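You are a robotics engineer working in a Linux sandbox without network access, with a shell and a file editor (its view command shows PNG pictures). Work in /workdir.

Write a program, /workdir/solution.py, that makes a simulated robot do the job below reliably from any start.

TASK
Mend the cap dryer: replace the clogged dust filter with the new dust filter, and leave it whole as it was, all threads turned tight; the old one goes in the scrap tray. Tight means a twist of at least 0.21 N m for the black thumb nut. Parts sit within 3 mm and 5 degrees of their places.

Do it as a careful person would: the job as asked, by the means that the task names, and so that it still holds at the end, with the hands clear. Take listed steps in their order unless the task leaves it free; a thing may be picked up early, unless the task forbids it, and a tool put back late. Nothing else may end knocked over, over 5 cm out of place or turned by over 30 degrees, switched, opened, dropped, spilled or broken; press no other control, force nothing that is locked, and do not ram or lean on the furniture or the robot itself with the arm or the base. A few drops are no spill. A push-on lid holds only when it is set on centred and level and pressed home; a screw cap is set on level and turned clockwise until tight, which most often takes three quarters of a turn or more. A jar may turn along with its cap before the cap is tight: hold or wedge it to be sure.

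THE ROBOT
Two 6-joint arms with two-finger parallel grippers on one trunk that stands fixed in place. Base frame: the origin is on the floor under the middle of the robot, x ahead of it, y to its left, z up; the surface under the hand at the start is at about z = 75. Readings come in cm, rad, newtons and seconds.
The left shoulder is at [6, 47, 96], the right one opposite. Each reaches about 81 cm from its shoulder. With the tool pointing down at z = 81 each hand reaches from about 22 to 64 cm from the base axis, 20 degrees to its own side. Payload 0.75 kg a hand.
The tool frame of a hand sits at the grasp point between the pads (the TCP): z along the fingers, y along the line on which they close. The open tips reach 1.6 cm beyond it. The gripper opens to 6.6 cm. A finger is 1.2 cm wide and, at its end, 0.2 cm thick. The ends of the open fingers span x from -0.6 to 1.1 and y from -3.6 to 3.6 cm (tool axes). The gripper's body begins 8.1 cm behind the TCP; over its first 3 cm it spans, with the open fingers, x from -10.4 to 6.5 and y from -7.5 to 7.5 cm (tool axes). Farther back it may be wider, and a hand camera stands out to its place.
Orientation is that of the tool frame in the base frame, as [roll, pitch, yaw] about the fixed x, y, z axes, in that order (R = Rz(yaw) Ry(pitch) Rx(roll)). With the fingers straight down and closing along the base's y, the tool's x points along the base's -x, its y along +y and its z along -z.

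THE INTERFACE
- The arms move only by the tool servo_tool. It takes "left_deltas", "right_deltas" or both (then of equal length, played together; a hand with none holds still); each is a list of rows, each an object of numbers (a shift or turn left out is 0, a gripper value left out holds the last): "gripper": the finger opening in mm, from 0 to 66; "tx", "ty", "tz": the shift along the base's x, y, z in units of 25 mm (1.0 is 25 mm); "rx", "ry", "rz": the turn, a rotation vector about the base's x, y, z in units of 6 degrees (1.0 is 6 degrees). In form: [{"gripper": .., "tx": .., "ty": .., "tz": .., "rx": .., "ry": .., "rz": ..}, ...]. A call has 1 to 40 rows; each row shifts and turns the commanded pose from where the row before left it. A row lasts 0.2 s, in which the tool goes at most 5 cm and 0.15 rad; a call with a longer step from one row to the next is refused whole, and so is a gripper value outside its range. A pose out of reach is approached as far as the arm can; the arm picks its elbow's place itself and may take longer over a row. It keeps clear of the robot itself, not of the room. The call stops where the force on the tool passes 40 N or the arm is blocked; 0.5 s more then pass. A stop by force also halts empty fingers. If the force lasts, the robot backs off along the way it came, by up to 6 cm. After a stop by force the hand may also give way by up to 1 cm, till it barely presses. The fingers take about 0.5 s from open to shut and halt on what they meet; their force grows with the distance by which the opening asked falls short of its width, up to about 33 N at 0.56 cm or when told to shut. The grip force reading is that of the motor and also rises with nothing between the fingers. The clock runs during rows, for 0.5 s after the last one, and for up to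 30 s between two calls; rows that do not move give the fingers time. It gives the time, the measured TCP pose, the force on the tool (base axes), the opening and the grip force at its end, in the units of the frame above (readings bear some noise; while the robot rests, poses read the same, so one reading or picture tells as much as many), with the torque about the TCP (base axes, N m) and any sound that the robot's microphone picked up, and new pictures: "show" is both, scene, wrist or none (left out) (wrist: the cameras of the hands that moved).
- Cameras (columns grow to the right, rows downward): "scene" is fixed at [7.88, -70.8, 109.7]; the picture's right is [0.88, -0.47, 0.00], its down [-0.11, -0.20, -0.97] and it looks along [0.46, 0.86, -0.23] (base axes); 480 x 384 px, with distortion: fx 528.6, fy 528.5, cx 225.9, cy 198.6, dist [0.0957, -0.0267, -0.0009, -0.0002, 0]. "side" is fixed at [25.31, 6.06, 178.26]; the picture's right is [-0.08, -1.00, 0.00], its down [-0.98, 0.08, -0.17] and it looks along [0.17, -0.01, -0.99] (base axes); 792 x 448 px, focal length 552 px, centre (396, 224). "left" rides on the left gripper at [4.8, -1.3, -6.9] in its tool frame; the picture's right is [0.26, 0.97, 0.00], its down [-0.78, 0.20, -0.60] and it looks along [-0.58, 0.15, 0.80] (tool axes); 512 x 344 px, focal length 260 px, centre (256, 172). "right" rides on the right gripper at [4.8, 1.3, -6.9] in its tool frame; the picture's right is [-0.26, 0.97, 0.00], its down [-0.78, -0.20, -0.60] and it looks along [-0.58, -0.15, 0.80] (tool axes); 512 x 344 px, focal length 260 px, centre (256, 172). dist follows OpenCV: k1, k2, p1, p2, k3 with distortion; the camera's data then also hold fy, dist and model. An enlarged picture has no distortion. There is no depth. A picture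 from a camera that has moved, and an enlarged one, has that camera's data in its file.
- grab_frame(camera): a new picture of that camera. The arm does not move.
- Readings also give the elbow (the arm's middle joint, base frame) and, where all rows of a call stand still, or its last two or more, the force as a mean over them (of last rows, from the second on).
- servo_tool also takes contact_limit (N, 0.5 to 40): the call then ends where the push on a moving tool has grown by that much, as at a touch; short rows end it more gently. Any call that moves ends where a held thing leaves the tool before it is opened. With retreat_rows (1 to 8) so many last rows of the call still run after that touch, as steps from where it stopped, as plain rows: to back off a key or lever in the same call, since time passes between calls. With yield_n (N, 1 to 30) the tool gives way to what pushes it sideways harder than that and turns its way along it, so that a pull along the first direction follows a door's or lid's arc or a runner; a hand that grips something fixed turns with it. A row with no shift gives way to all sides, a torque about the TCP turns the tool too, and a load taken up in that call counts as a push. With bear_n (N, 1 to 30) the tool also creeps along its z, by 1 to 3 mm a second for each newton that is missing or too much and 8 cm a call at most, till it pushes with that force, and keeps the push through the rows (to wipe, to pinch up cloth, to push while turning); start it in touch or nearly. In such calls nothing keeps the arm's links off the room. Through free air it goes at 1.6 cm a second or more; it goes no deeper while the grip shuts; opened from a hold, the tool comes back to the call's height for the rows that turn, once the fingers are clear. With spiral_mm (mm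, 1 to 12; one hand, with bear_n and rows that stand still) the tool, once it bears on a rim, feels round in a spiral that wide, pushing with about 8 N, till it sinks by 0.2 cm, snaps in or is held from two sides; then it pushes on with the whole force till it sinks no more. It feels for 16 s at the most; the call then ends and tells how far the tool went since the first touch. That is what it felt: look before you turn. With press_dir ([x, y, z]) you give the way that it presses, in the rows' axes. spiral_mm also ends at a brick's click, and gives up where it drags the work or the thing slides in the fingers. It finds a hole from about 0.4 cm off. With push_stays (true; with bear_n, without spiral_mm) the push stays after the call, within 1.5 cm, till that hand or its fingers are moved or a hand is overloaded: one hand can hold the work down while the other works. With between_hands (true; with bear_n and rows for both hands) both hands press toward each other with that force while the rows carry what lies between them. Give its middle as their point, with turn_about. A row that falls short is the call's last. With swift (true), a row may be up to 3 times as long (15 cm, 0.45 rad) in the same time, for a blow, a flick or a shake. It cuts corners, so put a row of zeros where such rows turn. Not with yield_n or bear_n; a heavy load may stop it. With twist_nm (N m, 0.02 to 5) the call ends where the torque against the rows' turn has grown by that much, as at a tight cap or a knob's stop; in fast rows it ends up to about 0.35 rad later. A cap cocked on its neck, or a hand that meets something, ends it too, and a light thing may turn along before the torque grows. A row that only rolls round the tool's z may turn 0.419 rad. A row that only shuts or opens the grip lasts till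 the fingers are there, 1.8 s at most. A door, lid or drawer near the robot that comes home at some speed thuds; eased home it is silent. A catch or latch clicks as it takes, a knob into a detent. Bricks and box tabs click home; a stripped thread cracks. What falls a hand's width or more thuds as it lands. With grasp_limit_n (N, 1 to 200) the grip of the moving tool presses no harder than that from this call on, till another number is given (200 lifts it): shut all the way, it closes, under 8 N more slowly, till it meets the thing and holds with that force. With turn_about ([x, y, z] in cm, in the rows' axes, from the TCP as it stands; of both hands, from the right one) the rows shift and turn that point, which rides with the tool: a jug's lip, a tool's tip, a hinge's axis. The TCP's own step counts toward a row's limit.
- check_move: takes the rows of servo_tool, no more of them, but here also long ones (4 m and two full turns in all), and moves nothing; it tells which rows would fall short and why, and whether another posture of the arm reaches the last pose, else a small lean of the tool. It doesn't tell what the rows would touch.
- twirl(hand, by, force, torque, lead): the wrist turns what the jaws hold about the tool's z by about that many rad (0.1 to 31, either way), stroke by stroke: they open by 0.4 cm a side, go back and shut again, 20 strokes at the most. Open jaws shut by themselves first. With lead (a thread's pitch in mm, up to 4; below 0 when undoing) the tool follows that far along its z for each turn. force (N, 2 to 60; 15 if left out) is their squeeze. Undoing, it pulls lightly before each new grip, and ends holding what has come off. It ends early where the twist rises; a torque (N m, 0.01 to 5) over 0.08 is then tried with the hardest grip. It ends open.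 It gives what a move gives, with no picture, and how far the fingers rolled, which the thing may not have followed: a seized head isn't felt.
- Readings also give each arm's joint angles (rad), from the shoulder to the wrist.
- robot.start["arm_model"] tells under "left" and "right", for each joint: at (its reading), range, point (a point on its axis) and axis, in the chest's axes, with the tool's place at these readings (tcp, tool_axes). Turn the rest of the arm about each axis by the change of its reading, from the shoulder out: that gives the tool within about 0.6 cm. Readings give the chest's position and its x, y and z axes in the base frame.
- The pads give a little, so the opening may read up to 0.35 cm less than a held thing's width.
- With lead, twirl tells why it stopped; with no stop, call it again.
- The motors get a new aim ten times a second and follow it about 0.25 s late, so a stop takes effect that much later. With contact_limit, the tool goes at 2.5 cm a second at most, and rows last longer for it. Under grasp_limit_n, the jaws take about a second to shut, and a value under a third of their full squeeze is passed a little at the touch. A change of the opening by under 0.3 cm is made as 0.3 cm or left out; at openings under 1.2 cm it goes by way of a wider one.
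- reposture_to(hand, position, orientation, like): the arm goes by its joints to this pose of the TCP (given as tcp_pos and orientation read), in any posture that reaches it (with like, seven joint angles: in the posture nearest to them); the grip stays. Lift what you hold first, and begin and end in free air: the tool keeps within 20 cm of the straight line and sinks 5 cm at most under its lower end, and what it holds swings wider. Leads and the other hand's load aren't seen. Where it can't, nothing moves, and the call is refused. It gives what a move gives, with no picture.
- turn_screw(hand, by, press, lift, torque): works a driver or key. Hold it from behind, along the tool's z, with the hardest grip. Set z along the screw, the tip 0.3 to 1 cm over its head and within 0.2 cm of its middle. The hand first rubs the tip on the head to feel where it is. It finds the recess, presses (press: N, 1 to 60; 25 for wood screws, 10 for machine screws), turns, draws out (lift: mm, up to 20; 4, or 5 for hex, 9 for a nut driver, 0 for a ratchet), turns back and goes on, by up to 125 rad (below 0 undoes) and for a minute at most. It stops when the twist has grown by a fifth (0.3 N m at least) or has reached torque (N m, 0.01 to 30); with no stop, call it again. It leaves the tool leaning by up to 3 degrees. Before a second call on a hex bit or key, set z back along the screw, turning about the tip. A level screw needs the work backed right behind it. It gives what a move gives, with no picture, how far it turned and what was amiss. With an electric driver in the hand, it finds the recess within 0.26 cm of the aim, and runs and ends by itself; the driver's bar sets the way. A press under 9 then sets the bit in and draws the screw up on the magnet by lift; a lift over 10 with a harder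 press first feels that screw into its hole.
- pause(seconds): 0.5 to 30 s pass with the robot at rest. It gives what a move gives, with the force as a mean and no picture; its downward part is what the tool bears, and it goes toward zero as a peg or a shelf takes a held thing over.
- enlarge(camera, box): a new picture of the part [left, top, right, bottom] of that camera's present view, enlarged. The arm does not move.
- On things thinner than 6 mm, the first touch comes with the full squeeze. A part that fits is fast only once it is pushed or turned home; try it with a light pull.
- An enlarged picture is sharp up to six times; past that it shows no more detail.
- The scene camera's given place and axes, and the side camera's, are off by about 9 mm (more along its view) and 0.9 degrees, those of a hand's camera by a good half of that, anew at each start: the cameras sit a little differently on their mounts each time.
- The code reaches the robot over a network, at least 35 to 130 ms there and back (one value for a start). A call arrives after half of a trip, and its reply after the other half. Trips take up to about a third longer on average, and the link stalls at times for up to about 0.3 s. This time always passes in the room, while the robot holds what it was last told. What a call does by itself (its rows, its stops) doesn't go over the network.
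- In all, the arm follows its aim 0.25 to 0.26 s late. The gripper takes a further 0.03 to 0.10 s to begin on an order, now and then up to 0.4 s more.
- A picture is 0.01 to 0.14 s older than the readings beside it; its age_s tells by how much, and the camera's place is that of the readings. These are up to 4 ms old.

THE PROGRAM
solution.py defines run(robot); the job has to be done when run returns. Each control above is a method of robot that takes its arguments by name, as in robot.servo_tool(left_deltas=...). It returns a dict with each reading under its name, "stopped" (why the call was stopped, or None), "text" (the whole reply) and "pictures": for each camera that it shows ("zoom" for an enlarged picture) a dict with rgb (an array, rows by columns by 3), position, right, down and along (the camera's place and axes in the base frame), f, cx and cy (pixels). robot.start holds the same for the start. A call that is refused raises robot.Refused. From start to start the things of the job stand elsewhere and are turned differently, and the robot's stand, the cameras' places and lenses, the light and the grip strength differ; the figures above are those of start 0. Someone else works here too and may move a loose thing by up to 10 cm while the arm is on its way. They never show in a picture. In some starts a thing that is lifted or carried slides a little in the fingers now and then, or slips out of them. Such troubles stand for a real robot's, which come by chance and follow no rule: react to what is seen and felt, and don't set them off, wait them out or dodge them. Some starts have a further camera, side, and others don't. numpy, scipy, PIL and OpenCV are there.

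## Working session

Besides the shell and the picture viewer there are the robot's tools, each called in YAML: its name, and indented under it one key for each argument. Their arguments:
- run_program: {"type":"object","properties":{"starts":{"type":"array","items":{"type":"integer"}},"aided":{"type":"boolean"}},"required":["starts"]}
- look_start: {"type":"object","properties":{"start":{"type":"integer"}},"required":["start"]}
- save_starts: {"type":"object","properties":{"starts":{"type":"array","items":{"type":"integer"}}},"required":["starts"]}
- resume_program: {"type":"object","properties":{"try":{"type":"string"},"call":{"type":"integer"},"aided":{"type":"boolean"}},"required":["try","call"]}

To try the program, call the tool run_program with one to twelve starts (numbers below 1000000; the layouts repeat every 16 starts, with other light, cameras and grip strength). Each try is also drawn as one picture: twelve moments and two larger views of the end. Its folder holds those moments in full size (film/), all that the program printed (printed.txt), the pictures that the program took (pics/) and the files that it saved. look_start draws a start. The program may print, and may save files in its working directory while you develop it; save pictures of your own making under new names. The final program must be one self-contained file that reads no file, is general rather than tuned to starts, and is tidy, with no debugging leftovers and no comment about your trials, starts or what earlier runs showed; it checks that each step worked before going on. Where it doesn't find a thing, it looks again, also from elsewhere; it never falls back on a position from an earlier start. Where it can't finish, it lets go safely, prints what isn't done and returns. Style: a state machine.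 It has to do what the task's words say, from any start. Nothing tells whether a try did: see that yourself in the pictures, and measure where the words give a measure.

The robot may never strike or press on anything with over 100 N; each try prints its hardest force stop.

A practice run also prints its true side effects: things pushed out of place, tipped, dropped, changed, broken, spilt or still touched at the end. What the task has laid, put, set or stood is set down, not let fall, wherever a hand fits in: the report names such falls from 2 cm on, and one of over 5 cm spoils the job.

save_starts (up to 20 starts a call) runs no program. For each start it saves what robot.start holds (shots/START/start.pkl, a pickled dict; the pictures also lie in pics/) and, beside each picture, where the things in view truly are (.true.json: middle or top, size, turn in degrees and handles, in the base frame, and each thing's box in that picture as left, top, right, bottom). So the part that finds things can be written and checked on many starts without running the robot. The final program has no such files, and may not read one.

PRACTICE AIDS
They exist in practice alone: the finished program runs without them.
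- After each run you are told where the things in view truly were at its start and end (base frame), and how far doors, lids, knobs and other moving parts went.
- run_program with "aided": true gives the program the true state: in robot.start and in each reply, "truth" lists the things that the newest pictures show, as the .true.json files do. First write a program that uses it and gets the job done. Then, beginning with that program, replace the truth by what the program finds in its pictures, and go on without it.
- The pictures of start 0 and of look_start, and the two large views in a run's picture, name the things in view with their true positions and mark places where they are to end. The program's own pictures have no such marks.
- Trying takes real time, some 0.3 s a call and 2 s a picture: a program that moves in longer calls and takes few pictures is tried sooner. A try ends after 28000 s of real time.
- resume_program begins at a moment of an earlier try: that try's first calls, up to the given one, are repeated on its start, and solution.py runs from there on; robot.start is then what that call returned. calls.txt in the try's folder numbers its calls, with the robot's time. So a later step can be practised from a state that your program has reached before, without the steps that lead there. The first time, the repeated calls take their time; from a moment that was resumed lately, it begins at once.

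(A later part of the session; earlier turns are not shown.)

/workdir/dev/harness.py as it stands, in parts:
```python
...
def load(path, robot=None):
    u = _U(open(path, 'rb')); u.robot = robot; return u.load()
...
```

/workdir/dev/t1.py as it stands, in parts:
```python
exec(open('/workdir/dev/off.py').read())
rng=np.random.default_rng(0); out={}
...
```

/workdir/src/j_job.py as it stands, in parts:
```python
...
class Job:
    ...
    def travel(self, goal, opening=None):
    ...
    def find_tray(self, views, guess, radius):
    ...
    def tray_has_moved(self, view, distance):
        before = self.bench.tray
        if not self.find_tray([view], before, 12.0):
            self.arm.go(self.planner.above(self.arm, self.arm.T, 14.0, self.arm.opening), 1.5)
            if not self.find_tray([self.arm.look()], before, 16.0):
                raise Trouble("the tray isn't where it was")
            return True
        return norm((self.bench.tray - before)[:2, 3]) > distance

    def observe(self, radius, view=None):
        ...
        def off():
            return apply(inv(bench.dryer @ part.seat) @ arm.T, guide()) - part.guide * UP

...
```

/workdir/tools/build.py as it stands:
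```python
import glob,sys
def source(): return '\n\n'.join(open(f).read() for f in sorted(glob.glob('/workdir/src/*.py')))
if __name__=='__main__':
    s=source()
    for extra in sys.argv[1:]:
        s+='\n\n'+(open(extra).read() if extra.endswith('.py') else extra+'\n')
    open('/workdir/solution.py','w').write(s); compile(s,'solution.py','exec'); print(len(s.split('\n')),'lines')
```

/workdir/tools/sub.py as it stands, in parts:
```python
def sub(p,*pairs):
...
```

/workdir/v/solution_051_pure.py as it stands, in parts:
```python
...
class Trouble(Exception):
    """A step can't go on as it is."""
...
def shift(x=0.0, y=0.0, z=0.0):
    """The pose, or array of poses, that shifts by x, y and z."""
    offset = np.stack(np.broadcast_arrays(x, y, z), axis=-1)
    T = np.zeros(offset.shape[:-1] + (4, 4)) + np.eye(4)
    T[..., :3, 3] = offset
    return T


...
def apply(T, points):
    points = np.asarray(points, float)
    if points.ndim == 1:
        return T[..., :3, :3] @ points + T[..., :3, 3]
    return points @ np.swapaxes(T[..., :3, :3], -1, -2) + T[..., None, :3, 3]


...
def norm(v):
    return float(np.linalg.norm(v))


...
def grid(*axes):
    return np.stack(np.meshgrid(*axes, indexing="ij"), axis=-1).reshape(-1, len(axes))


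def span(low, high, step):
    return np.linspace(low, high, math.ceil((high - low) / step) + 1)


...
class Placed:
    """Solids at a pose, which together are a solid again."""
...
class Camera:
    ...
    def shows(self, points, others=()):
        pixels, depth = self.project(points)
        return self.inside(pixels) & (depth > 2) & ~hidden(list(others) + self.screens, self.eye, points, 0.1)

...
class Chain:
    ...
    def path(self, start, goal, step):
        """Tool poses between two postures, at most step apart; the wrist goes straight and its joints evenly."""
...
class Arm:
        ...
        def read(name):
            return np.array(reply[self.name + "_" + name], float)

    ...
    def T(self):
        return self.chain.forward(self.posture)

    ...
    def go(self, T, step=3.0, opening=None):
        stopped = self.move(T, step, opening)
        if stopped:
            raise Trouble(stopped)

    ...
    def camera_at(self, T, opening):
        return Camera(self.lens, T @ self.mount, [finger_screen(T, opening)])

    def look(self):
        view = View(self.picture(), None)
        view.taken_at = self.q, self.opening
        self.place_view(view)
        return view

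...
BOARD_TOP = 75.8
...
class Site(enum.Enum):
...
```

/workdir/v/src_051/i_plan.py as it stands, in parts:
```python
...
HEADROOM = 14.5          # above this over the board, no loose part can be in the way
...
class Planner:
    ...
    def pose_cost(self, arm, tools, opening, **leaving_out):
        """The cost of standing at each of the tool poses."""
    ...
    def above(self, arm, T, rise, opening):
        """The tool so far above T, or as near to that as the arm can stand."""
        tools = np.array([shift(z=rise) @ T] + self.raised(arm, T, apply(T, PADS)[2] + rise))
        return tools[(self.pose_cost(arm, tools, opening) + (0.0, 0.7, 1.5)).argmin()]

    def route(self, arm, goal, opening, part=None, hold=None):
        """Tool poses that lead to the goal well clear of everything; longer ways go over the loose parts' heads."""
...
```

View /workdir/v/m.png

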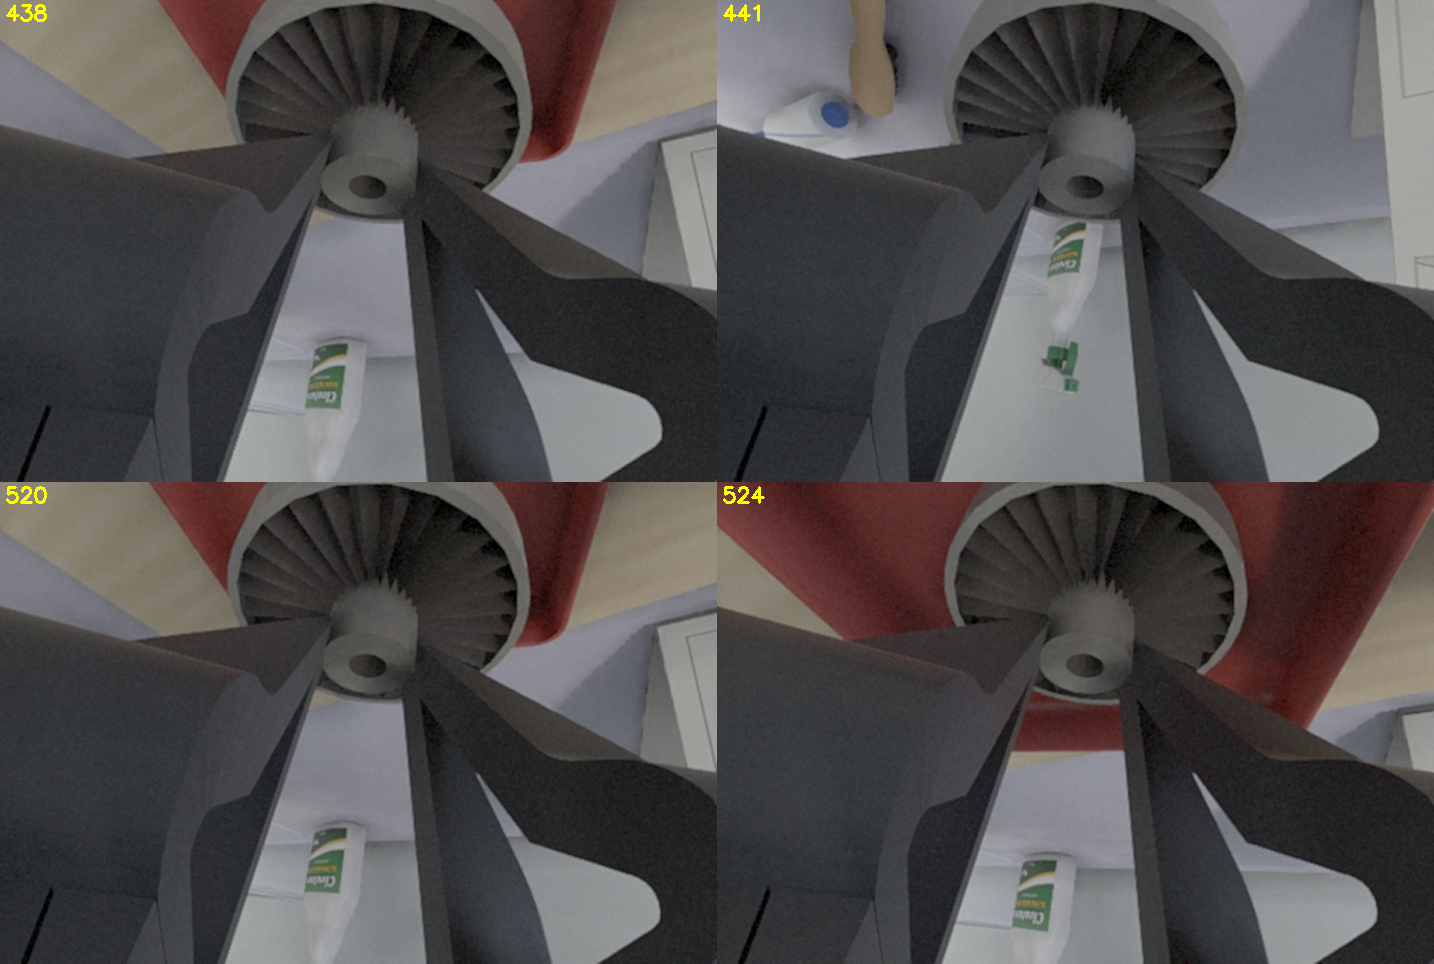

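```bash
cd /workdir; cat src/i_plan.py
```

```text
# ---------------------------------------------------------------- planning

LEANS = np.radians(np.arange(-35, 36, 5))
LEAN_COSTS = 4 * LEANS ** 2 + 15 * np.maximum(LEANS - 0.15, 0) ** 2   # the camera sees badly from low down
AIM_PIXEL = (256, 135)   # the middle of what the fingers leave free of a picture
STROKE_HEIGHT = 1.0      # of the pads above a nut's foot
NUT_GAPE = 3.8
CROWDED = 9.0            # the cost of having to make room
HEADROOM = 14.5          # above this over the board, no loose part can be in the way
SWEEP = 0.8              # of one stroke; it turns the eight-sided nut on by one side


def skin_of(part):
    return np.vstack([solid.skin() for solid in part.hull])


class Planner:
    """Chooses postures, grasps, places and routes by their cost; what can't be done costs infinitely much."""

    def __init__(self, bench, arms):
        self.bench, self.arms = bench, arms

    def arm_room(self, arm, q, **leaving_out):
        """The least distance of the gripper's body, wrist and forearm from anything, for each posture."""
        _, elbow, wrist, tool = arm.chain.frames(q)
        limbs = np.concatenate([apply(wrist, np.outer((0, 3, 6), UP)),
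                                apply(elbow, np.outer((0, 7, 14, 20, 25), UP))], axis=-2)
        return np.minimum(self.bench.room_at(apply(tool, arm.body), **leaving_out).min(axis=-1),
                          self.bench.room_at(limbs, **leaving_out).min(axis=-1) - 4.0)

    def pose_cost(self, arm, tools, opening, **leaving_out):
        """The cost of standing at each of the tool poses."""
        q = arm.chain.solve(tools)
        cost = arm.chain.strain(q)
        open_to = np.isfinite(cost)
        if open_to.any():
            body = self.arm_room(arm, q[open_to], **leaving_out)
            fingers = self.bench.room_at(apply(tools[open_to], finger_points(opening)), **leaving_out).min(axis=-1)
            cost[open_to] += np.where((body > 0.45) & (fingers > 0.12), 2 * np.maximum(1.5 - body, 0) ** 2, np.inf)
        return cost

    def place_cost(self, arm, part, poses, holds, site):
        """The cost of lifting the part from poses, or lowering it to them; holds are its poses in the tool frame."""
        tools = poses @ inv(holds)
        lift = self.bench.lift_from(part, poses.reshape(-1, 4, 4)[0], site)
        return np.maximum(*(self.pose_cost(arm, shift(z=z) @ tools, part.gape, but=part, tray=site is not Site.TRAY)
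                            for z in (0.0, lift)))

    def past_held(self, arm, part, tool, hold):
        """The camera with the tool at that pose, the dryer's model, and what hides it."""
        solids, others = self.bench.dryer_model(but=part)
        screens = [Placed(part.hull, tool @ hold)] + [other for other in others if other.solids is not part.solids]
        return arm.camera_at(tool, part.width), Placed(solids, self.bench.dryer), screens

    def blur(self, arm, part, tool, hold):
        """How badly a picture from this pose would show the dryer's place, and that of the held part."""
        camera, model, screens = self.past_held(arm, part, tool, hold)
        prior = spread_of(0.4, 0.4, 0.2, 0.01, 0.01, 0.04)
        dryer = camera.expected_spread(model, prior, screens)
        own = camera.expected_spread(Placed(part.solids, tool @ hold), prior)
        return tuple(math.sqrt(s[0, 0] + s[1, 1] + (0 if part.round and s is own else STUD_X ** 2 * s[5, 5]))
                     for s in (dryer, own))

    def with_sight(self, arm, part, cost, poses, holds):
        """The costs with that of the view added, for the cheapest of the ways to hold the part over its seat."""
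        poses, holds = (np.broadcast_to(T, cost.shape + (4, 4)).reshape(-1, 4, 4) for T in (poses, holds))
        total, lift = np.full(cost.size, np.inf), shift(z=part.clear - part.seat[2, 3])
        for k in np.argsort(cost, axis=None)[:120]:
            if cost.flat[k] < total.min() + (0 if part.round else 3):
                dryer, own = self.blur(arm, part, lift @ poses[k] @ inv(holds[k]), holds[k])
                total[k] = cost.flat[k] + min(4 * dryer, 1.0) + 10 * own
        return total.reshape(cost.shape)

    def grasps(self, arm, part, site):
        """The ways for the arm to take the part to the site, as (cost, hold), the cheapest first."""
        holds = inv(shift(z=part.grip) @ pointing_down(HEADINGS[:, None], LEANS) @ shift(*-PADS))
        here = self.bench.pose_of(part)
        fits = Placed(part.hull, np.eye(4)).distance(apply(inv(holds), arm.body)).min(axis=-1) > 0.5
        cost = np.where(fits, LEAN_COSTS, np.inf) + self.place_cost(arm, part, here, holds, part.site)
        if site is not Site.BOARD:
            there = self.place_cost(arm, part, self.goal(part, site), holds, site)
            cost = cost + np.minimum(there, there.min(axis=0) + (np.min(part.yaw_cost) if site is Site.DRYER else 0))
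        if not part.round:
            cost = self.with_sight(arm, part, cost, self.goal(part, Site.DRYER), holds)
        offered = (cost <= np.sort(cost, axis=None)[11]) | (cost == cost.min(axis=0))   # with the best of each lean
        offered &= np.isfinite(cost)
        return sorted(zip(cost[offered], holds[offered]), key=lambda grasp: grasp[0])

    def goal(self, part, site):
        return self.bench.dryer @ part.seat if site is Site.DRYER else self.bench.tray @ shift(z=TRAY_FLOOR)

    def places(self, part, site, taker):
        """The poses that the part may take at the site, with their costs."""
        if site is Site.BOARD:
            return self.free_spots(part, taker)
        turned = part.yaw_cost if site is Site.DRYER else 0.0
        return self.goal(part, site) @ spin("z", HEADINGS), np.where(HEADINGS == 0, 0.0, turned)

    def placing(self, arm, part, hold, site, poses, cost):
        """The cost and the pose of the best of these places for the held part."""
        poses = shift(z=max(0.0, 0.2 - apply(inv(hold), finger_points(part.gape))[:, 2].min())) @ poses
        rough = cost + arm.chain.strain(arm.chain.solve(poses @ inv(hold)))
        likely = np.argsort(rough)[:400]
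        poses, cost = poses[likely], cost[likely] + self.place_cost(arm, part, poses[likely], hold, site)
        if site is Site.DRYER:
            cost = self.with_sight(arm, part, cost, poses, hold)
        return cost.min(), poses[cost.argmin()]

    def reach_costs(self, arm, part, spots):
        """How awkward it is for the arm to take the part from each spot."""
        away, leans = arm.chain.shoulder - spots[:, :3, 3], LEANS[LEANS >= 0]
        tools = shift(z=part.grip + 3) @ spots[:, None] @ pointing_down(np.arctan2(away[:, 1:2], away[:, :1]), leans)
        return (arm.chain.strain(arm.chain.solve(tools @ shift(*-PADS))) + 4 * leans ** 2).min(axis=1)

    def spot_costs(self, part, spots, but):
        """For each spot and heading, how tight a place it is for the part."""
        bench, skin, middles = self.bench, skin_of(part), spots[:, :3, 3] + 0.4 * UP

        def room_at(points):
            return np.minimum.reduce([thing.distance(points) for thing in bench.obstacles(but)]
                                     + [bench.surroundings(points) + 0.5])

        radius, cost = part.hull[0].radius, np.full((len(spots), len(HEADINGS)), np.inf)
        margin = bench.margin_at(middles) - 0.55 * radius
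        free = (room_at(middles) > max(radius + 1.2, 4.0)) & (margin > 1.0)
        poses = spots[free, None] @ spin("z", HEADINGS[:1 if part.round else None])
        room = room_at(apply(poses, skin[skin[:, 2] == skin[:, 2].min()] * (1, 1, 0) + 0.4 * UP)).min(axis=-1)
        cost[free] = np.where(room > 1.2, 0.12 * np.maximum(4.0 - room, 0) ** 2, np.inf)
        extra = 0.1 * np.maximum(3.5 - margin, 0) ** 2 + 0.01 * np.linalg.norm(middles - bench.dryer[:3, 3], axis=-1)
        for T in bench.bad_spots:
            extra += np.maximum(part.bulk + 8 - np.linalg.norm(spots[:, :2, 3] - T[:2, 3], axis=-1), 0)
        if part is bench.hood:   # it would be in the gripper's way
            for T in (bench.dryer, bench.tray, bench.pose_of(bench.fresh)):
                extra += 0.03 * np.maximum(16 - np.linalg.norm(spots[:, :2, 3] - T[:2, 3], axis=-1), 0) ** 2
        return cost + extra[:, None]

    def crowding(self, part, spots):
        """For each spot of the part, the least cost found for then parking the parts that are still to come off."""
        bench, waiting = self.bench, []
        for later in [bench.hood, bench.clogged, bench.guard, bench.charcoal, *bench.nuts]:
            if later is part or later.site is not Site.DRYER or bench.fresh.site is Site.DRYER:
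                continue
            arms = self.takers(later, Site.DRYER)
            reach = np.min([self.reach_costs(arm, later, spots) for arm in arms[:1] or self.arms], axis=0)
            if later is bench.clogged:   # it needs a spot only if it has to change hands
                scrappers = self.takers(later, Site.TRAY)
                if not scrappers or set(arms) & set(scrappers):
                    continue
                reach += self.reach_costs(scrappers[0], later, spots)
            waiting.append((later.bulk, reach + self.spot_costs(later, spots, part).min(axis=1)))
        apart = np.linalg.norm(spots[:, None, :2, 3] - spots[:, :2, 3], axis=-1)
        best, dice = np.full(len(spots), np.inf), np.random.default_rng(0)
        for _ in range(24):
            room, total = apart - part.bulk, np.zeros(len(spots))
            for bulk, cost in waiting:
                usable = np.flatnonzero(np.isfinite(cost))
                if len(usable):
                    offers = np.where(room[:, usable] > bulk, cost[usable], CROWDED)
                    pick = (offers + spots[usable, :2, 3] @ dice.normal(0, 0.06, 2)).argmin(axis=1)
                    total += offers[np.arange(len(spots)), pick]
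                    room = np.minimum(room, apart[usable[pick]] - bulk)
                else:
                    total += CROWDED
            best = np.minimum(best, total)
        return best

    def free_spots(self, part, taker):
        """Poses on the board where the part may wait till the taker fetches it, with their costs."""
        x, y = grid(span(-15, 15, 1.5), span(-30, 30, 1.5)).T
        spots = shift(*apply(self.bench.board, np.c_[x, y, 0 * x]).T[:2], BOARD_TOP)
        crowding = self.crowding(part, spots)
        if part is self.bench.cage and not part.shifted:   # where it is in the way, the other arm can move it on
            handed_on = np.max([self.reach_costs(arm, part, spots) for arm in self.arms], axis=0)
            crowding = np.minimum(crowding, handed_on + CROWDED)
        cost = self.spot_costs(part, spots, part) + (self.reach_costs(taker, part, spots) + crowding)[:, None]
        return (spots[:, None] @ spin("z", HEADINGS)).reshape(-1, 4, 4), cost.ravel()

    def transfer(self, part, site, busy):
        """The cost, arm, hold, site and taker of the part's next move; by way of the board if need be."""
        for target, taker in [(site, None)] + [(Site.BOARD, taker) for taker in self.takers(part, site)]:
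            best = (np.inf,)
            for arm in sorted(self.arms, key=lambda arm: arm is not busy):
                grasps = self.grasps(arm, part, target)
                places = self.places(part, target, taker or arm) if grasps else None
                for cost, hold in grasps:
                    cost += 0.5 * (arm is not busy)
                    if cost + places[1].min() + 0.5 < best[0]:
                        cost += self.placing(arm, part, hold, target, *places)[0]
                        best = (cost, arm, hold) if cost < best[0] else best
            if np.isfinite(best[0]):
                return (*best, target, taker or best[1])
        return np.inf, None, None, None, None

    def takers(self, part, site):
        """The arms that could put the part at the site, the handiest first."""
        if site is Site.BOARD:
            return []
        holds = inv(shift(z=part.grip) @ pointing_down(HEADINGS[:, None], LEANS) @ shift(*-PADS))
        tools = shift(z=np.array([0.0, self.bench.lift_from(part, self.goal(part, site), site)]))[:, None, None]
        tools = tools @ self.goal(part, site) @ inv(holds)
        costs = {arm: (arm.chain.strain(arm.chain.solve(tools)).max(axis=0) + LEAN_COSTS).min() for arm in self.arms}
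        return sorted((arm for arm in self.arms if np.isfinite(costs[arm])), key=costs.get)

    def strokes(self, nut, busy):
        """The arm for turning the nut, and its tool's pose in the nut's frame at mid-stroke."""
        rolls, leans = around(64), np.radians([0, 4, 8, 11, 14, 17, 20, 23])
        half = round(SWEEP / 2 / rolls[1])
        axes = shift(z=STROKE_HEIGHT) @ pointing_down(around(16)[:, None], leans)
        tools = axes[:, :, None] @ spin("z", rolls) @ shift(-0.6 * PADS[0], 0.0, -PADS[2])
        down, best = shift(z=-nut.rise) @ self.bench.pose_of(nut) @ tools, (np.inf,)
        for arm in self.arms:
            cost = self.pose_cost(arm, down, NUT_GAPE, but=nut)
            cost = np.maximum(cost, arm.chain.strain(arm.chain.solve(shift(z=1.0) @ down)))
            cost += 30 * tools[..., 2, 1] ** 2 + 25 * leans[:, None] ** 2 + 0.5 * (arm is not busy)
            above = np.maximum(*(self.pose_cost(arm, shift(z=z) @ down[:, :, ::2], NUT_GAPE, but=nut)
                                 for z in (1.5, 3.0))).repeat(2, axis=-1)
            total = np.max([np.roll(cost, k, axis=-1) for k in range(-half, half + 1)], axis=0) + 0.3 * above
            if total.min() < best[0]:
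                best = (total.min(), arm, tools.reshape(-1, 4, 4)[total.argmin()])
        if not np.isfinite(best[0]):
            raise Trouble("no arm can turn the %s" % nut.name)
        return best[1:]

    def peek(self, arm, part, hold, seat, used):
        """A pose near the seat from which the dryer shows well beside the held part, away from the poses used."""
        over = shift(z=part.clear - part.seat[2, 3]) @ seat @ inv(hold)
        moves = [(0.0, 0.0, 0.0)] + [(r * math.cos(a), r * math.sin(a), z) for a in around(8)
                                     for r, z in ((3.5, 1.0), (7.0, 1.0), (11.0, 1.0))]
        tools = shift(*np.transpose(moves)) @ over
        cost = self.pose_cost(arm, tools, part.width) + 0.04 * np.linalg.norm(moves, axis=1)
        points = np.vstack([finger_points(part.width), apply(hold, skin_of(part))])
        for share in span(0.2, 1.0, 0.1):   # the hand goes straight on to the seat
            way = shift(*share * np.transpose(moves[1:])) @ over
            room = np.minimum(self.bench.room_at(apply(way, points)).min(axis=-1),
                              self.arm_room(arm, arm.chain.solve(way)) + 0.9)
            cost[1:][room < 0.9 + 0.5 * share] = np.inf
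        for k in np.flatnonzero(np.isfinite(cost)):
            camera, model, screens = self.past_held(arm, part, tools[k], hold)
            cost[k] += 10 * self.blur(arm, part, tools[k], hold)[0]
            cost[k] += 0.1 * max(GOOD_VIEW - len(camera.outline(model, screens)), 0)
            cost[k] += sum(max(9.0 - norm((tools[k] - T)[:2, 3]), 0) for T in used)
        return tools[cost.argmin()]

    def viewpoint(self, arm, point, height, used=()):
        """A pose from which the camera looks down on the point from that height, unlike the poses used so far."""
        tools = pointing_down(HEADINGS[:, None], LEANS).reshape(-1, 4, 4)
        rays = tools[:, :3, :3] @ arm.camera_at(np.eye(4), WIDE_OPEN).rays(AIM_PIXEL)
        eyes = point + rays * (height / np.minimum(rays[:, 2:], -0.2))
        tools[:, :3, 3] = eyes - tools[:, :3, :3] @ arm.mount[:3, 3]
        cost = self.pose_cost(arm, tools, WIDE_OPEN) + 8 * (1 + unit(rays)[:, 2])
        cost += 0.15 * np.abs(arm.chain.solve(tools) - arm.posture)[:, 5]
        cost[self.bench.room_at(apply(tools, PADS)) < 4.0] = np.inf
        for T in used:
            cost += 2 * np.exp(-wrap(yaw_of(tools) - yaw_of(T)) ** 2)
        if not np.isfinite(cost.min()):
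            raise Trouble("the %s hand can't get a view" % arm.name)
        return tools[cost.argmin()]

    def raised(self, arm, T, z):
        """Poses within reach with the pads at that height: one that leans further than T, one drawn inwards."""
        chain, T = arm.chain, shift(z=z - apply(T, PADS)[2]) @ T
        inward = unit((chain.shoulder - T[:3, 3]) * (1, 1, 0))
        steps, turn = np.arange(25)[:, None], np.cross(UP, inward)
        leaning = np.array([nudged(T, np.r_[0, 0, 0, 0.03 * k * turn]) for k in steps])
        drawn = shift(*(0.7 * steps * inward).T) @ T
        return [poses[(chain.strain(chain.solve(poses)) + 0.1 * steps[:, 0]).argmin()] for poses in (leaning, drawn)]

    def above(self, arm, T, rise, opening):
        """The tool so far above T, or as near to that as the arm can stand."""
        tools = np.array([shift(z=rise) @ T] + self.raised(arm, T, apply(T, PADS)[2] + rise))
        return tools[(self.pose_cost(arm, tools, opening) + (0.0, 0.7, 1.5)).argmin()]

    def route(self, arm, goal, opening, part=None, hold=None):
        """Tool poses that lead to the goal well clear of everything; longer ways go over the loose parts' heads."""
        points = finger_points(opening)
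        if part:
            points = np.vstack([points, apply(hold, skin_of(part))])
        start = arm.T
        low, high = sorted(apply(T, PADS)[2] for T in (start, goal))
        ways = [[goal]]
        for z in [low, high] + list(np.arange(high + 2, max(high + 5, BOARD_TOP + 36), 2.0)):
            for A, B in zip(self.raised(arm, start, max(z, apply(start, PADS)[2])),
                            self.raised(arm, goal, max(z, apply(goal, PADS)[2]))):
                ways.append([T for T, end in ((A, start), (B, goal)) if norm(twist_between(T, end)) > 0.3] + [goal])
        best = (np.inf,)
        for way in ways:
            q = arm.chain.solve(np.array([start] + way))
            tools = np.concatenate([arm.chain.path(a, b, 1.0) for a, b in zip(q, q[1:])])
            q = arm.chain.solve(tools)
            room = np.minimum(self.arm_room(arm, q), self.bench.room_at(apply(tools, points)).min(axis=-1))
            strain = np.minimum(arm.chain.strain(q), 30)
            steps = np.diff(apply(tools, PADS), axis=0)
            is_low = apply(tools[1:], points)[..., 2].min(axis=-1) < BOARD_TOP + HEADROOM
            length = np.linalg.norm(steps, axis=1).sum() + 4 * np.linalg.norm(steps[is_low, :2], axis=1).sum()
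            cost = 0.04 * length + 0.2 * len(way) + 0.3 * (np.maximum(2.5 - room, 0) ** 2).sum() + 0.02 * strain.sum()
            if room.min() > min(0.5, room[0] - 0.2, room[-1] - 0.2) and cost < best[0]:
                best = (cost, way)
        if not np.isfinite(best[0]):
            raise Trouble("the %s hand finds no clear way" % arm.name)
        return best[1]
```

```bash
cd /workdir; python3 - <<'E'
import sys
sys.path.insert(0,'tools')
from sub import sub
sub('src/j_job.py',('''        before = self.bench.tray
        if not self.find_tray([view], before, 12.0):
            self.arm.go(self.planner.above(self.arm, self.arm.T, 14.0, self.arm.opening), 1.5)
            if not self.find_tray([self.arm.look()], before, 16.0):
                raise Trouble("the tray isn't where it was")
            return True
        return norm((self.bench.tray - before)[:2, 3]) > distance
''','''        """Whether the tray is further than distance from where it was. If not, the hand ends where it stood."""
        before, start = self.bench.tray, self.arm.T
        hidden = not self.find_tray([view], before, 12.0)
        if hidden:
            self.travel(self.planner.tray_view(self.arm, self.part, self.hold))
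            if not self.find_tray([self.arm.look()], before, 16.0):
                raise Trouble("the tray isn't where it was")
        moved = norm((self.bench.tray - before)[:2, 3]) > distance
        if hidden and not moved:
            self.travel(start)
        return moved
'''))
sub('src/i_plan.py',('''    def viewpoint(self, arm, point, height, used=()):''','''    def tray_view(self, arm, part, hold):
        """A pose well above the tray from which much of it, and of the board round it, shows beside the held part."""
        points = apply(self.bench.tray, grid(span(-9, 9, 1.5), span(-9, 9, 1.5), [2.0]))
        rise = BOARD_TOP + HEADROOM - (arm.T @ hold)[2, 3]
        tools = shift(*grid(span(-16, 16, 4), span(-16, 16, 4), [rise, rise + 6]).T) @ arm.T
        cost = self.pose_cost(arm, tools, part.width)
        for k in np.flatnonzero(np.isfinite(cost)):
            cost[k] -= 10 * arm.camera_at(tools[k], part.width).shows(points, [Placed(part.hull, tools[k] @ hold)]).mean()
        return tools[cost.argmin()] if np.isfinite(cost.min()) else self.above(arm, arm.T, rise, part.width)

    def viewpoint(self, arm, point, height, used=()):'''))
E
cat > /tmp/w/tv.py <<'E'
exec(open('/workdir/dev/off.py').read())
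import time,re
for f in sorted(glob.glob('/workdir/runs/05[02]_start*/log.txt')):
    run=f.split('/')[-2]; L=open(f).read().split('\n'); n=None
    for k,l in enumerate(L):
        if 'SET_DOWN clogged' in l:
            m=re.match(r'\s+(\d+) inspect_hold',L[k+1])
            if not m: continue
            v,j=load(f'/workdir/runs/{run}/v{int(m.group(1)):04d}.pkl')
            if j.site is not Site.TRAY: continue
            arm,part=j.arm,j.part
            pts=apply(j.bench.tray, grid(span(-6,6,1),span(-6,6,1),[2.0]))
            sh=lambda T: arm.camera_at(T,part.width).shows(pts,[Placed(part.hull,T@j.hold)]).mean()
            t=time.time(); T=j.planner.tray_view(arm,part,j.hold); dt=time.time()-t
            try: r=len(j.planner.route(arm,T,arm.opening,part,j.hold))
            except Trouble as e: r=e
            print(run,m.group(1),'now %.2f'%sh(arm.T),'old %.2f'%sh(j.planner.above(arm,arm.T,14.0,arm.opening)),'new %.2f'%sh(T),np.round((T-arm.T)[:3,3],1),'%.1fs'%dt,r)
E
python3 /tmp/w/tv.py; python3 tools/lint.py
```

```text
050_start197 466 now 0.26 old 0.05 new 0.83 [ -4.  -16.   15.2] 0.1s 2
050_start199 456 now 0.20 old 0.00 new 0.95 [-12.  -16.   15.2] 0.1s 2
050_start205 464 now 0.14 old 0.00 new 0.77 [-16.   -4.    9.5] 0.1s 3
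050_start206 445 now 0.21 old 0.05 new 0.69 [-16.   -4.   15.1] 0.1s 2
050_start208 473 now 0.25 old 0.00 new 0.98 [-12.  -16.   15.1] 0.1s 2
050_start209 489 now 0.22 old 0.18 new 0.92 [-16.  -16.   15.2] 0.1s 2
050_start210 591 now 0.28 old 0.00 new 1.00 [-16.  -16.   15.1] 0.1s 2
050_start211 462 now 0.24 old 0.13 new 1.00 [-16.   16.   15.2] 0.1s 2
050_start214 794 now 0.28 old 0.25 new 1.00 [-16.   12.   15.2] 0.1s 2
050_start214 797 now 0.27 old 0.21 new 1.00 [-16.   16.   15.7] 0.1s 2
050_start217 443 now 0.23 old 0.02 new 0.89 [ -4.  -16.   15.3] 0.1s 2
050_start218 631 now 0.26 old 0.09 new 0.91 [ -4.  -16.   15.3] 0.1s 2
050_start219 561 now 0.13 old 0.01 new 0.88 [-16.   12.   15.6] 0.1s 2
052_start231 446 now 0.28 old 0.01 new 0.94 [-12.  -16.   15.2] 0.1s 2
052_start232 475 now 0.30 old 0.27 new 1.00 [-16.   12.   15.2] 0.1s 2
052_start233 459 now 0.27 old 0.01 new 0.98 [-12. -16.  15.] 0.1s 2
052_start235 567 now 0.37 old 0.15 new 0.78 [  8.  -12.    9.7] 0.0s 3
052_start237 438 now 0.11 old 0.00 new 0.70 [-16.   -4.    9.1] 0.0s 3
052_start237 452 now 0.11 old 0.00 new 0.70 [-16.   -4.    9.2] 0.0s 3
052_start237 466 now 0.09 old 0.00 new 0.70 [-16.   -4.    8.9] 0.1s 3
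052_start237 520 now 0.11 old 0.00 new 0.70 [-16.   -4.    9.1] 0.1s 3
052_start240 529 now 0.29 old 0.00 new 1.00 [-16.  -16.   15.2] 0.1s 2
052_start242 716 now 0.27 old 0.00 new 0.99 [-16.  -16.   15.3] 0.1s 2
052_start243 460 now 0.23 old 0.13 new 1.00 [-16.   16.   15.4] 0.1s 2
052_start246 807 now 0.20 old 0.08 new 0.74 [-16.   4.  15.] 0.1s 2
052_start246 810 now 0.22 old 0.08 new 0.99 [-16.   12.   15.4] 0.1s 2
052_start250 514 now 0.18 old 0.02 new 0.92 [ -4.  -16.   15.2] 0.1s 2
052_start251 510 now 0.27 old 0.02 new 0.90 [ -4.  -16.   15.2] 0.1s 2
lines 2250 long [1403]
unused []
local unused hides {'eye', 'grow'}
undefined set()
['print("Stopped, because %s. Not done: %s." % (self.last_trouble, "; ".join(left)))', 'print("The new dust filter is in, the dryer is whole with both nuts tight, and the old filter is in the tray.")']
```

```bash
cd /workdir; python3 - <<'E'
import sys
sys.path.insert(0,'tools')
from sub import sub
sub('src/i_plan.py',('''            cost[k] -= 10 * arm.camera_at(tools[k], part.width).shows(points, [Placed(part.hull, tools[k] @ hold)]).mean()
''','''            camera = arm.camera_at(tools[k], part.width)
            cost[k] -= 10 * camera.shows(points, [Placed(part.hull, tools[k] @ hold)]).mean()
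'''))
E
python3 tools/lint.py; ls runs/052_start237/s04[23]*.pkl; cat dev/harness.py | head -80; sed -n 430,440p runs/052_start237/calls.txt | cut -c1-150
```

```text
lines 2251 long []
unused []
local unused hides {'eye', 'grow'}
undefined set()
['print("Stopped, because %s. Not done: %s." % (self.last_trouble, "; ".join(left)))', 'print("The new dust filter is in, the dryer is whole with both nuts tight, and the old filter is in the tray.")']
runs/052_start237/s0425.pkl
runs/052_start237/s0429.pkl
runs/052_start237/s0436.pkl
# ======================= development harness =======================
import sys, pickle, time, io, os, traceback
np.set_printoptions(precision=2, suppress=True, linewidth=200)
RESUME = None; STOP = None; PATCH = None; HOOK = None
_G = globals()
class _P(pickle.Pickler):
    def persistent_id(s, o):
        if isinstance(o, _Rec): return 'robot'
        if isinstance(o, enum.Enum): return ('enum', type(o).__name__, o.name)
        if isinstance(o, type) and _G.get(o.__name__) is o: return ('class', o.__name__)
class _U(pickle.Unpickler):
    def persistent_load(s, k): return s.robot if k == 'robot' else _G[k[1]][k[2]] if k[0] == 'enum' else _G[k[1]]
def dump(o, path):
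    with open(path, 'wb') as f: _P(f).dump(o)
def load(path, robot=None):
    u = _U(open(path, 'rb')); u.robot = robot; return u.load()
class _Rec:
    def __init__(s, robot):
        s.r, s.start, s.Refused, s.n, s.t, s.truth, s.calls = robot, robot.start, robot.Refused, 0, 0.0, {}, open('rows.txt', 'w', buffering=1); s.take(robot.start)
    def take(s, r):
        seen = {}
        for t in r.get('truth', []): seen.setdefault(t['name'], []).append(t)
        s.truth.update(seen); s.t = r.get('t', s.t); s.last = r
    def __getattr__(s, name):
        def f(**kw):
            r = getattr(s.r, name)(**kw); s.n += 1; s.take(r)
            for side in ('left', 'right'):
                if side + '_deltas' in kw:
                    rows = kw[side + '_deltas']; tot = np.sum([[x[k] for k in ('tx', 'ty', 'tz', 'rx', 'ry', 'rz')] for x in rows], axis=0) * ([2.5] * 3 + [6] * 3)
                    print(s.n, '%.1f' % s.t, side[0], len(rows), tot, rows[-1].get('gripper', ''), {k: v for k, v in kw.items() if 'deltas' not in k} or '', '|', r[side + '_tcp_pos'], 'F', r[side + '_contact_force'], 'M', r[side + '_moment'], 'w', r[side + '_gripper_width'], 'q', r[side + '_joint angles'], r['stopped'] or '', file=s.calls)
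            extra = [l for l in r['text'].split('\n') if 'sound' in l.lower()]
            if r['stopped'] or extra: print('    ! call', s.n, r['stopped'], extra)
            if 'bear_n' in kw: print('    bear', kw['bear_n'], kw.get('spiral_mm'), r['text'].split('\n')[0][:260])
            return r
        return f
def fmt(e): return '%s %s' % (np.round(e[:3], 2), np.round(np.degrees(e[3:]), 1))
def bright(rgb, g=1.4): return np.ascontiguousarray(np.clip(255 * (rgb[..., ::-1] / 255.) ** (1 / g), 0, 255).astype(np.uint8))
def overlay(view, things, text=''):
    s = 1.5; im = cv2.resize(bright(view.rgb, 1.5), None, fx=s, fy=s, interpolation=cv2.INTER_CUBIC)
    for k, t in enumerate(things):
        rows = view.outline(t, things[:k] + things[k + 1:])
        for q in view.project(rows[::2, :3])[0]: cv2.circle(im, tuple(np.int32((q * s - .5) * 16)), 14, [(0, 255, 0), (0, 0, 255), (255, 0, 255), (0, 255, 255)][k % 4], -1, cv2.LINE_AA, 4)
    cv2.putText(im, text, (5, 505), 0, .7, (0, 255, 255), 2); return im
def scene_things(job):
    b = job.bench; things = []
    if b.dryer is not None: things.append(Placed([BASE], b.dryer))
    if job.steps and job.part.site is Site.HAND: things.append(Placed(job.part.solids, job.arm.T @ job.hold))
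    if b.dryer is not None: things += [Placed(p.solids, b.pose_of(p)) for p in b.standing()]
    if b.tray is not None: things.append(Placed(TRAY, b.tray))
    return things
def _instrument(job, rec):
    pend = []
    def flush():
        while pend:
            n, v, tag = pend.pop()
            cv2.imwrite('o%04d.jpg' % n, overlay(v, scene_things(job), '%d %s' % (n, tag)), [1, 85])
    look, play = Arm.look, Arm.play
    def look2(a):
        v = look(a); pend.append((rec.n, v, job.state.name)); dump((v, job), 'v%04d.pkl' % rec.n) if KEEP_VIEWS else None; return v
    def play2(a, *args, **kw): flush(); return play(a, *args, **kw)
    Arm.look, Arm.play = look2, play2
    loc, take, last = locate, Belief.take_in, {}
    fe = fit_edges
    def fe2(*a, **k): last['fit'] = f = fe(*a, **k); return f
    def loc2(views, solids, guess, *a, **k):
        t = time.process_time(); fits = loc(views, solids, guess, *a, **k); f = fits[0]
        if 'try_tilts' not in (sys._getframe(2).f_code.co_name,) and sys._getframe(1).f_code.co_name != 'sight' and not (QUIET and f.share > 0.6):
            print('    %d %s %.2f/%d' % (rec.n, sys._getframe(1).f_code.co_name, f.share, f.count), fmt(twist_between(guess, f.T)), 'at', f.T[:3, 3], 'tilt %.1f' % np.degrees(tilt_of(f.T)), '%.1fs' % (time.process_time() - t))
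        return fits
    def take2(b, arm, *a):
        D, T = b.dryer, arm.T; ok = take(b, arm, *a); f = last['fit']
        if not (QUIET and f.share > 0.6): print('    %d sight %s %.2f/%d' % (rec.n, 'ok' if ok else 'FAILED', f.share, f.count), 'tool rel', fmt(twist_between(inv(D) @ T, inv(b.dryer) @ arm.T)), 'dryer', b.dryer[:3, 3], '%.1f' % np.degrees(yaw_of(b.dryer)), 'off', np.degrees(arm.offsets).round(1))
        return ok
    _G['fit_edges'], _G['locate'], Belief.take_in = fe2, loc2, take2
    fm = fit_mount
    def fm2(shots, nominal):
        f = fm(shots, nominal); print('    mount %.2f' % f.share, fmt(twist_between(nominal, f.T))); return f
    _G['fit_mount'] = fm2
    pd = Arm.press_down
    def pd2(a, *args, **kw):
430 858.8 s servo_tool
431 863.8 s servo_tool
432 865.6 s servo_tool
433 867.5 s servo_tool
434 869.3 s servo_tool
435 870.9 s servo_tool
436 872.7 s servo_tool
437 873.5 s servo_tool
438 873.6 s grab_frame
439 876.5 s servo_tool
440 877.4 s servo_tool
```

```bash
cd /workdir; python3 tools/build.py dev/harness.py "STOP=lambda j: j.troubles>6 or j.part is j.bench.fresh" "RESUME='/workdir/runs/052_start237/s0436.pkl'"
```

```text
2422 lines
```

resume_program:
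  try: "052_start237"
  call: 436

```text
start 237: the program ran to its end; ended at 907 s after 26 calls; force stops 0; side effects: none; picture: runs/053_start237/film.png
truly, at the start (base frame, cm): dryer base middle [42.2, 27.9, 81.5], turned -61.0 degrees; dust filter middle [27.1, 30.6, 77.0], turned -89.0 degrees; air hood middle [42.2, 27.9, 88.0], turned -61.0 degrees; dome cage middle [42.2, 27.9, 93.1], turned -61.0 degrees; black thumb nut middle [38.2, 35.0, 82.5], turned -61.0 degrees; black thumb nut middle [46.2, 20.7, 82.5], turned -61.0 degrees; dryer scrap top [45.0, -6.3, 76.2], turned -20.0 degrees; cap dryer board middle [37.4, 10.7, 75.4], turned -89.0 degrees; scrap tray middle [45.0, -6.3, 77.0], turned -20.0 degrees; box lid middle [51.3, 60.8, 85.0], turned -88.0 degrees; baseball cap middle [54.4, 60.4, 82.4], its own corners [[41.5, 68.4, 78.8], [41.5, 54.1, 77.7], [62.3, 53.0, 81.0], [62.0, 66.6, 83.2]], 71% lying open; baseball cap middle [52.2, 61.4, 79.9], its own corners [[37.3, 68.0, 76.5], [38.3, 53.0, 76.3], [59.3, 53.8, 76.5], [65.0, 70.7, 81.2]], 68% lying open; storage box middle [51.3, 60.8, 80.0], turned -88.0 degrees
truly, at the end (base frame, cm): dryer base middle [41.5, 29.1, 81.5], turned -61.0 degrees; dust filter middle [27.1, 30.6, 77.0], turned -89.0 degrees; charcoal filter middle [50.0, 38.0, 76.8], turned -59.0 degrees; filter guard middle [25.1, 14.8, 76.6], turned 15.0 degrees; air hood middle [43.3, 9.4, 82.5], turned 166.0 degrees; dome cage middle [28.8, -0.4, 79.7], turned 60.0 degrees; black thumb nut middle [32.5, 24.5, 76.5], turned 97.0 degrees; black thumb nut middle [34.2, 18.0, 76.5], turned -72.0 degrees; clogged dust filter middle [45.3, -6.0, 77.4], turned 161.0 degrees; dryer scrap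 top [45.0, -6.3, 76.2], turned -20.0 degrees; scrap tray middle [45.0, -6.3, 77.0], turned -20.0 degrees; cap dryer board middle [37.4, 10.7, 75.4], turned -89.0 degrees; cap brush middle [45.9, -32.8, 76.6], turned -62.0 degrees; cap dryer leaflet middle [68.1, 21.3, 88.3], turned -94.0 degrees; sponge middle [64.0, -38.5, 76.6]; lint roller roll middle [47.2, -50.7, 77.6], turned to 0.0 degrees (shut 0.0, open 360.0)
truly, parts that move: lint roller roll turns from 0 (shut) to 360 (open) degrees: 0 at the start, 0 to 0 on the way, 0 at the end
462 t=907 real=26 CHOOSE clogged dust filter 
462 t=907 real=26 CHOOSE new dust filter
```

```bash
cd /workdir; grep -H '!!!!!!' runs/04[3-9]*/log.txt runs/05[0-2]*/log.txt | sed 's#runs/##; s#/log.txt##' | cut -c1-160; grep -c "" /dev/null; grep -H "doesn't sit right\|note" runs/05[0-2]*/log.txt | head
```

```text
043_start119:147 t=363 real=469 RECOVER first thumb nut !!!!!! stopped in row 3 (left hand): the held thing left the tool; the commanded pose is now the measure
043_start129:172 t=389 real=476 RECOVER first thumb nut !!!!!! the first thumb nut isn't in the fingers
043_start134:174 t=362 real=516 RECOVER first thumb nut !!!!!! the first thumb nut isn't in the fingers
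043_start134:958 t=1587 real=2099 RECOVER air hood !!!!!! the dryer can't be made out
043_start134:964 t=1594 real=2110 RECOVER air hood !!!!!! the dryer can't be made out
043_start134:1008 t=1659 real=2189 RECOVER air hood !!!!!! the dryer can't be made out
043_start134:1014 t=1666 real=2200 RECOVER air hood !!!!!! the dryer can't be made out
043_start134:1020 t=1672 real=2211 RECOVER air hood !!!!!! the dryer can't be made out
043_start134:1063 t=1740 real=2292 RECOVER air hood !!!!!! the dryer can't be made out
043_start134:1084 t=1782 real=2355 RECOVER air hood !!!!!! the air hood doesn't find its seat
043_start134:1090 t=1788 real=2369 RECOVER air hood !!!!!! the dryer can't be made out
043_start134:1132 t=1849 real=2441 RECOVER air hood !!!!!! the dryer can't be made out
043_start134:1152 t=1888 real=2503 RECOVER air hood !!!!!! the air hood has slid off its seat
043_start134:1178 t=1938 real=2591 RECOVER air hood !!!!!! the air hood doesn't find its seat
043_start134:1239 t=2030 real=2695 RECOVER air hood !!!!!! the air hood doesn't find its seat
043_start139:838 t=1540 real=1757 RECOVER second thumb nut !!!!!! the second thumb nut isn't where it was
043_start139:881 t=1626 real=1853 RECOVER second thumb nut !!!!!! the second thumb nut has slid off its seat
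043_start139:899 t=1662 real=1904 RECOVER second thumb nut !!!!!! the second thumb nut has slid off its seat
046_start144:187 t=402 real=493 RECOVER first thumb nut !!!!!! row 1 steps farther than a row can; nothing moved
046_start144:1201 t=2298 real=2267 RECOVER dome cage !!!!!! stopped in row 6 (left hand): the held thing left the tool; the commanded pose is now the measured o
046_start146:760 t=1439 real=1616 RECOVER filter guard !!!!!! the filter guard isn't where it was
046_start146:903 t=1664 real=1778 RECOVER second thumb nut !!!!!! the second thumb nut doesn't show on its seat
046_start146:1033 t=2009 real=2132 RECOVER second thumb nut !!!!!! no arm can move the second thumb nut
046_start146:1051 t=2062 real=2178 RECOVER second thumb nut !!!!!! the second thumb nut isn't where it was
046_start146:1062 t=2104 real=2219 RECOVER second thumb nut !!!!!! no arm can move the second thumb nut
046_start146:1097 t=2250 real=2367 GIVE_UP second thumb nut !!!!!! the second thumb nut can't be found
046_start150:57 t=113 real=102 GIVE_UP dome cage !!!!!! the dryer, the new filter or the tray can't be found
046_start154:182 t=390 real=463 RECOVER first thumb nut !!!!!! stopped in row 1 (right hand): the held thing left the tool; the commanded pose is now the measur
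046_start155:988 t=1897 real=1874 RECOVER second thumb nut !!!!!! the second thumb nut doesn't show on its stud
047_start161:689 t=1342 real=1256 RECOVER clogged dust filter !!!!!! no arm can move the clogged dust filter
047_start161:697 t=1360 real=1272 RECOVER clogged dust filter !!!!!! no arm can move the clogged dust filter
047_start161:705 t=1380 real=1291 RECOVER clogged dust filter !!!!!! no arm can move the clogged dust filter
047_start161:713 t=1400 real=1310 RECOVER clogged dust filter !!!!!! no arm can move the clogged dust filter
047_start161:721 t=1419 real=1330 RECOVER clogged dust filter !!!!!! no arm can move the clogged dust filter
047_start161:729 t=1442 real=1365 RECOVER clogged dust filter !!!!!! no arm can move the clogged dust filter
047_start161:737 t=1468 real=1397 RECOVER clogged dust filter !!!!!! no arm can move the clogged dust filter
047_start161:745 t=1493 real=1429 RECOVER clogged dust filter !!!!!! no arm can move the clogged dust filter
047_start161:753 t=1519 real=1461 RECOVER clogged dust filter !!!!!! no arm can move the clogged dust filter
047_start161:761 t=1541 real=1486 RECOVER clogged dust filter !!!!!! no arm can move the clogged dust filter
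047_start161:769 t=1567 real=1514 RECOVER clogged dust filter !!!!!! no arm can move the clogged dust filter
047_start161:777 t=1593 real=1546 RECOVER clogged dust filter !!!!!! no arm can move the clogged dust filter
047_start161:785 t=1618 real=1574 RECOVER clogged dust filter !!!!!! no arm can move the clogged dust filter
047_start162:560 t=1099 real=1211 RECOVER second thumb nut !!!!!! stopped in row 2 (left hand): the force on the tool passed its limit at 40 N (the readings are
047_start162:1300 t=2432 real=2428 RECOVER first thumb nut !!!!!! the first thumb nut doesn't show on its stud
047_start163:104 t=293 real=292 GIVE_UP dome cage !!!!!! the dryer, the new filter or the tray can't be found
047_start164:642 t=1283 real=1198 RECOVER air hood !!!!!! the air hood doesn't find its seat
047_start164:855 t=1725 real=1614 RECOVER first thumb nut !!!!!! the first thumb nut isn't where it was
047_start166:826 t=1491 real=1419 RECOVER second thumb nut !!!!!! the second thumb nut isn't where it was
050_start197:1006 t=1643 real=1534 RECOVER first thumb nut !!!!!! the first thumb nut doesn't find its seat
050_start199:837 t=1483 real=1325 RECOVER first thumb nut !!!!!! the first thumb nut isn't where it was
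050_start208:493 t=939 real=879 RECOVER new dust filter !!!!!! the new dust filter isn't where it was
050_start208:681 t=1196 real=1078 RECOVER air hood !!!!!! the air hood has slid off its seat
050_start209:527 t=955 real=909 RECOVER new dust filter !!!!!! the new dust filter isn't in the fingers
050_start209:572 t=1056 real=1022 GIVE_UP new dust filter !!!!!! the new dust filter can't be found
050_start210:611 t=1035 real=1029 RECOVER new dust filter !!!!!! the new dust filter isn't where it was
050_start211:530 t=1040 real=966 RECOVER charcoal filter !!!!!! the charcoal filter isn't where it was
050_start214:978 t=1506 real=1456 RECOVER air hood !!!!!! stopped in row 6 (left hand): the held thing left the tool; the commanded pose is now the measured one
050_start218:213 t=397 real=437 RECOVER first thumb nut !!!!!! the first thumb nut doesn't show on its stud
050_start218:288 t=522 real=529 RECOVER first thumb nut !!!!!! no arm can move the first thumb nut
050_start218:295 t=532 real=540 RECOVER first thumb nut !!!!!! no arm can move the first thumb nut
050_start218:1034 t=1801 real=1586 RECOVER first thumb nut !!!!!! the first thumb nut doesn't show on its seat
050_start218:1073 t=1886 real=1644 RECOVER first thumb nut !!!!!! the first thumb nut doesn't show on its stud
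050_start218:1176 t=2111 real=1806 RECOVER first thumb nut !!!!!! the first thumb nut doesn't show on its stud
050_start218:1199 t=2148 real=1835 RECOVER first thumb nut !!!!!! the first thumb nut doesn't show on its stud
050_start218:1228 t=2207 real=1875 RECOVER first thumb nut !!!!!! the first thumb nut doesn't show on its stud
050_start218:1246 t=2232 real=1893 RECOVER first thumb nut !!!!!! the first thumb nut doesn't show on its stud
050_start218:1269 t=2269 real=1920 RECOVER first thumb nut !!!!!! the fingers missed the first thumb nut
050_start218:1289 t=2296 real=1940 RECOVER first thumb nut !!!!!! the first thumb nut doesn't show on its stud
050_start218:1312 t=2346 real=1974 RECOVER first thumb nut !!!!!! the first thumb nut doesn't show on its stud
050_start219:154 t=324 real=377 RECOVER first thumb nut !!!!!! stopped in row 3 (left hand): the held thing left the tool; the commanded pose is now the measure
052_start235:449 t=856 real=861 RECOVER charcoal filter !!!!!! stopped in row 7 (left hand): the held thing left the tool; the commanded pose is now the measure
052_start237:441 t=877 real=800 RECOVER clogged dust filter !!!!!! the tray isn't where it was
052_start237:455 t=895 real=811 RECOVER clogged dust filter !!!!!! the tray isn't where it was
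052_start237:469 t=913 real=824 RECOVER clogged dust filter !!!!!! the tray isn't where it was
052_start240:602 t=1058 real=970 RECOVER charcoal filter !!!!!! the charcoal filter isn't where it was
052_start241:130 t=270 real=303 RECOVER first thumb nut !!!!!! the first thumb nut doesn't turn
052_start241:204 t=466 real=466 RECOVER first thumb nut !!!!!! the first thumb nut doesn't show on its stud
052_start241:274 t=628 real=632 GIVE_UP first thumb nut !!!!!! the first thumb nut can't be found
052_start242:828 t=1350 real=1265 RECOVER filter guard !!!!!! the filter guard isn't where it was
052_start246:109 t=220 real=253 RECOVER first thumb nut !!!!!! the first thumb nut doesn't show on its stud
052_start250:153 t=330 real=341 RECOVER first thumb nut !!!!!! stopped in row 2 (right hand): the held thing left the tool; the commanded pose is now the measur
0
```

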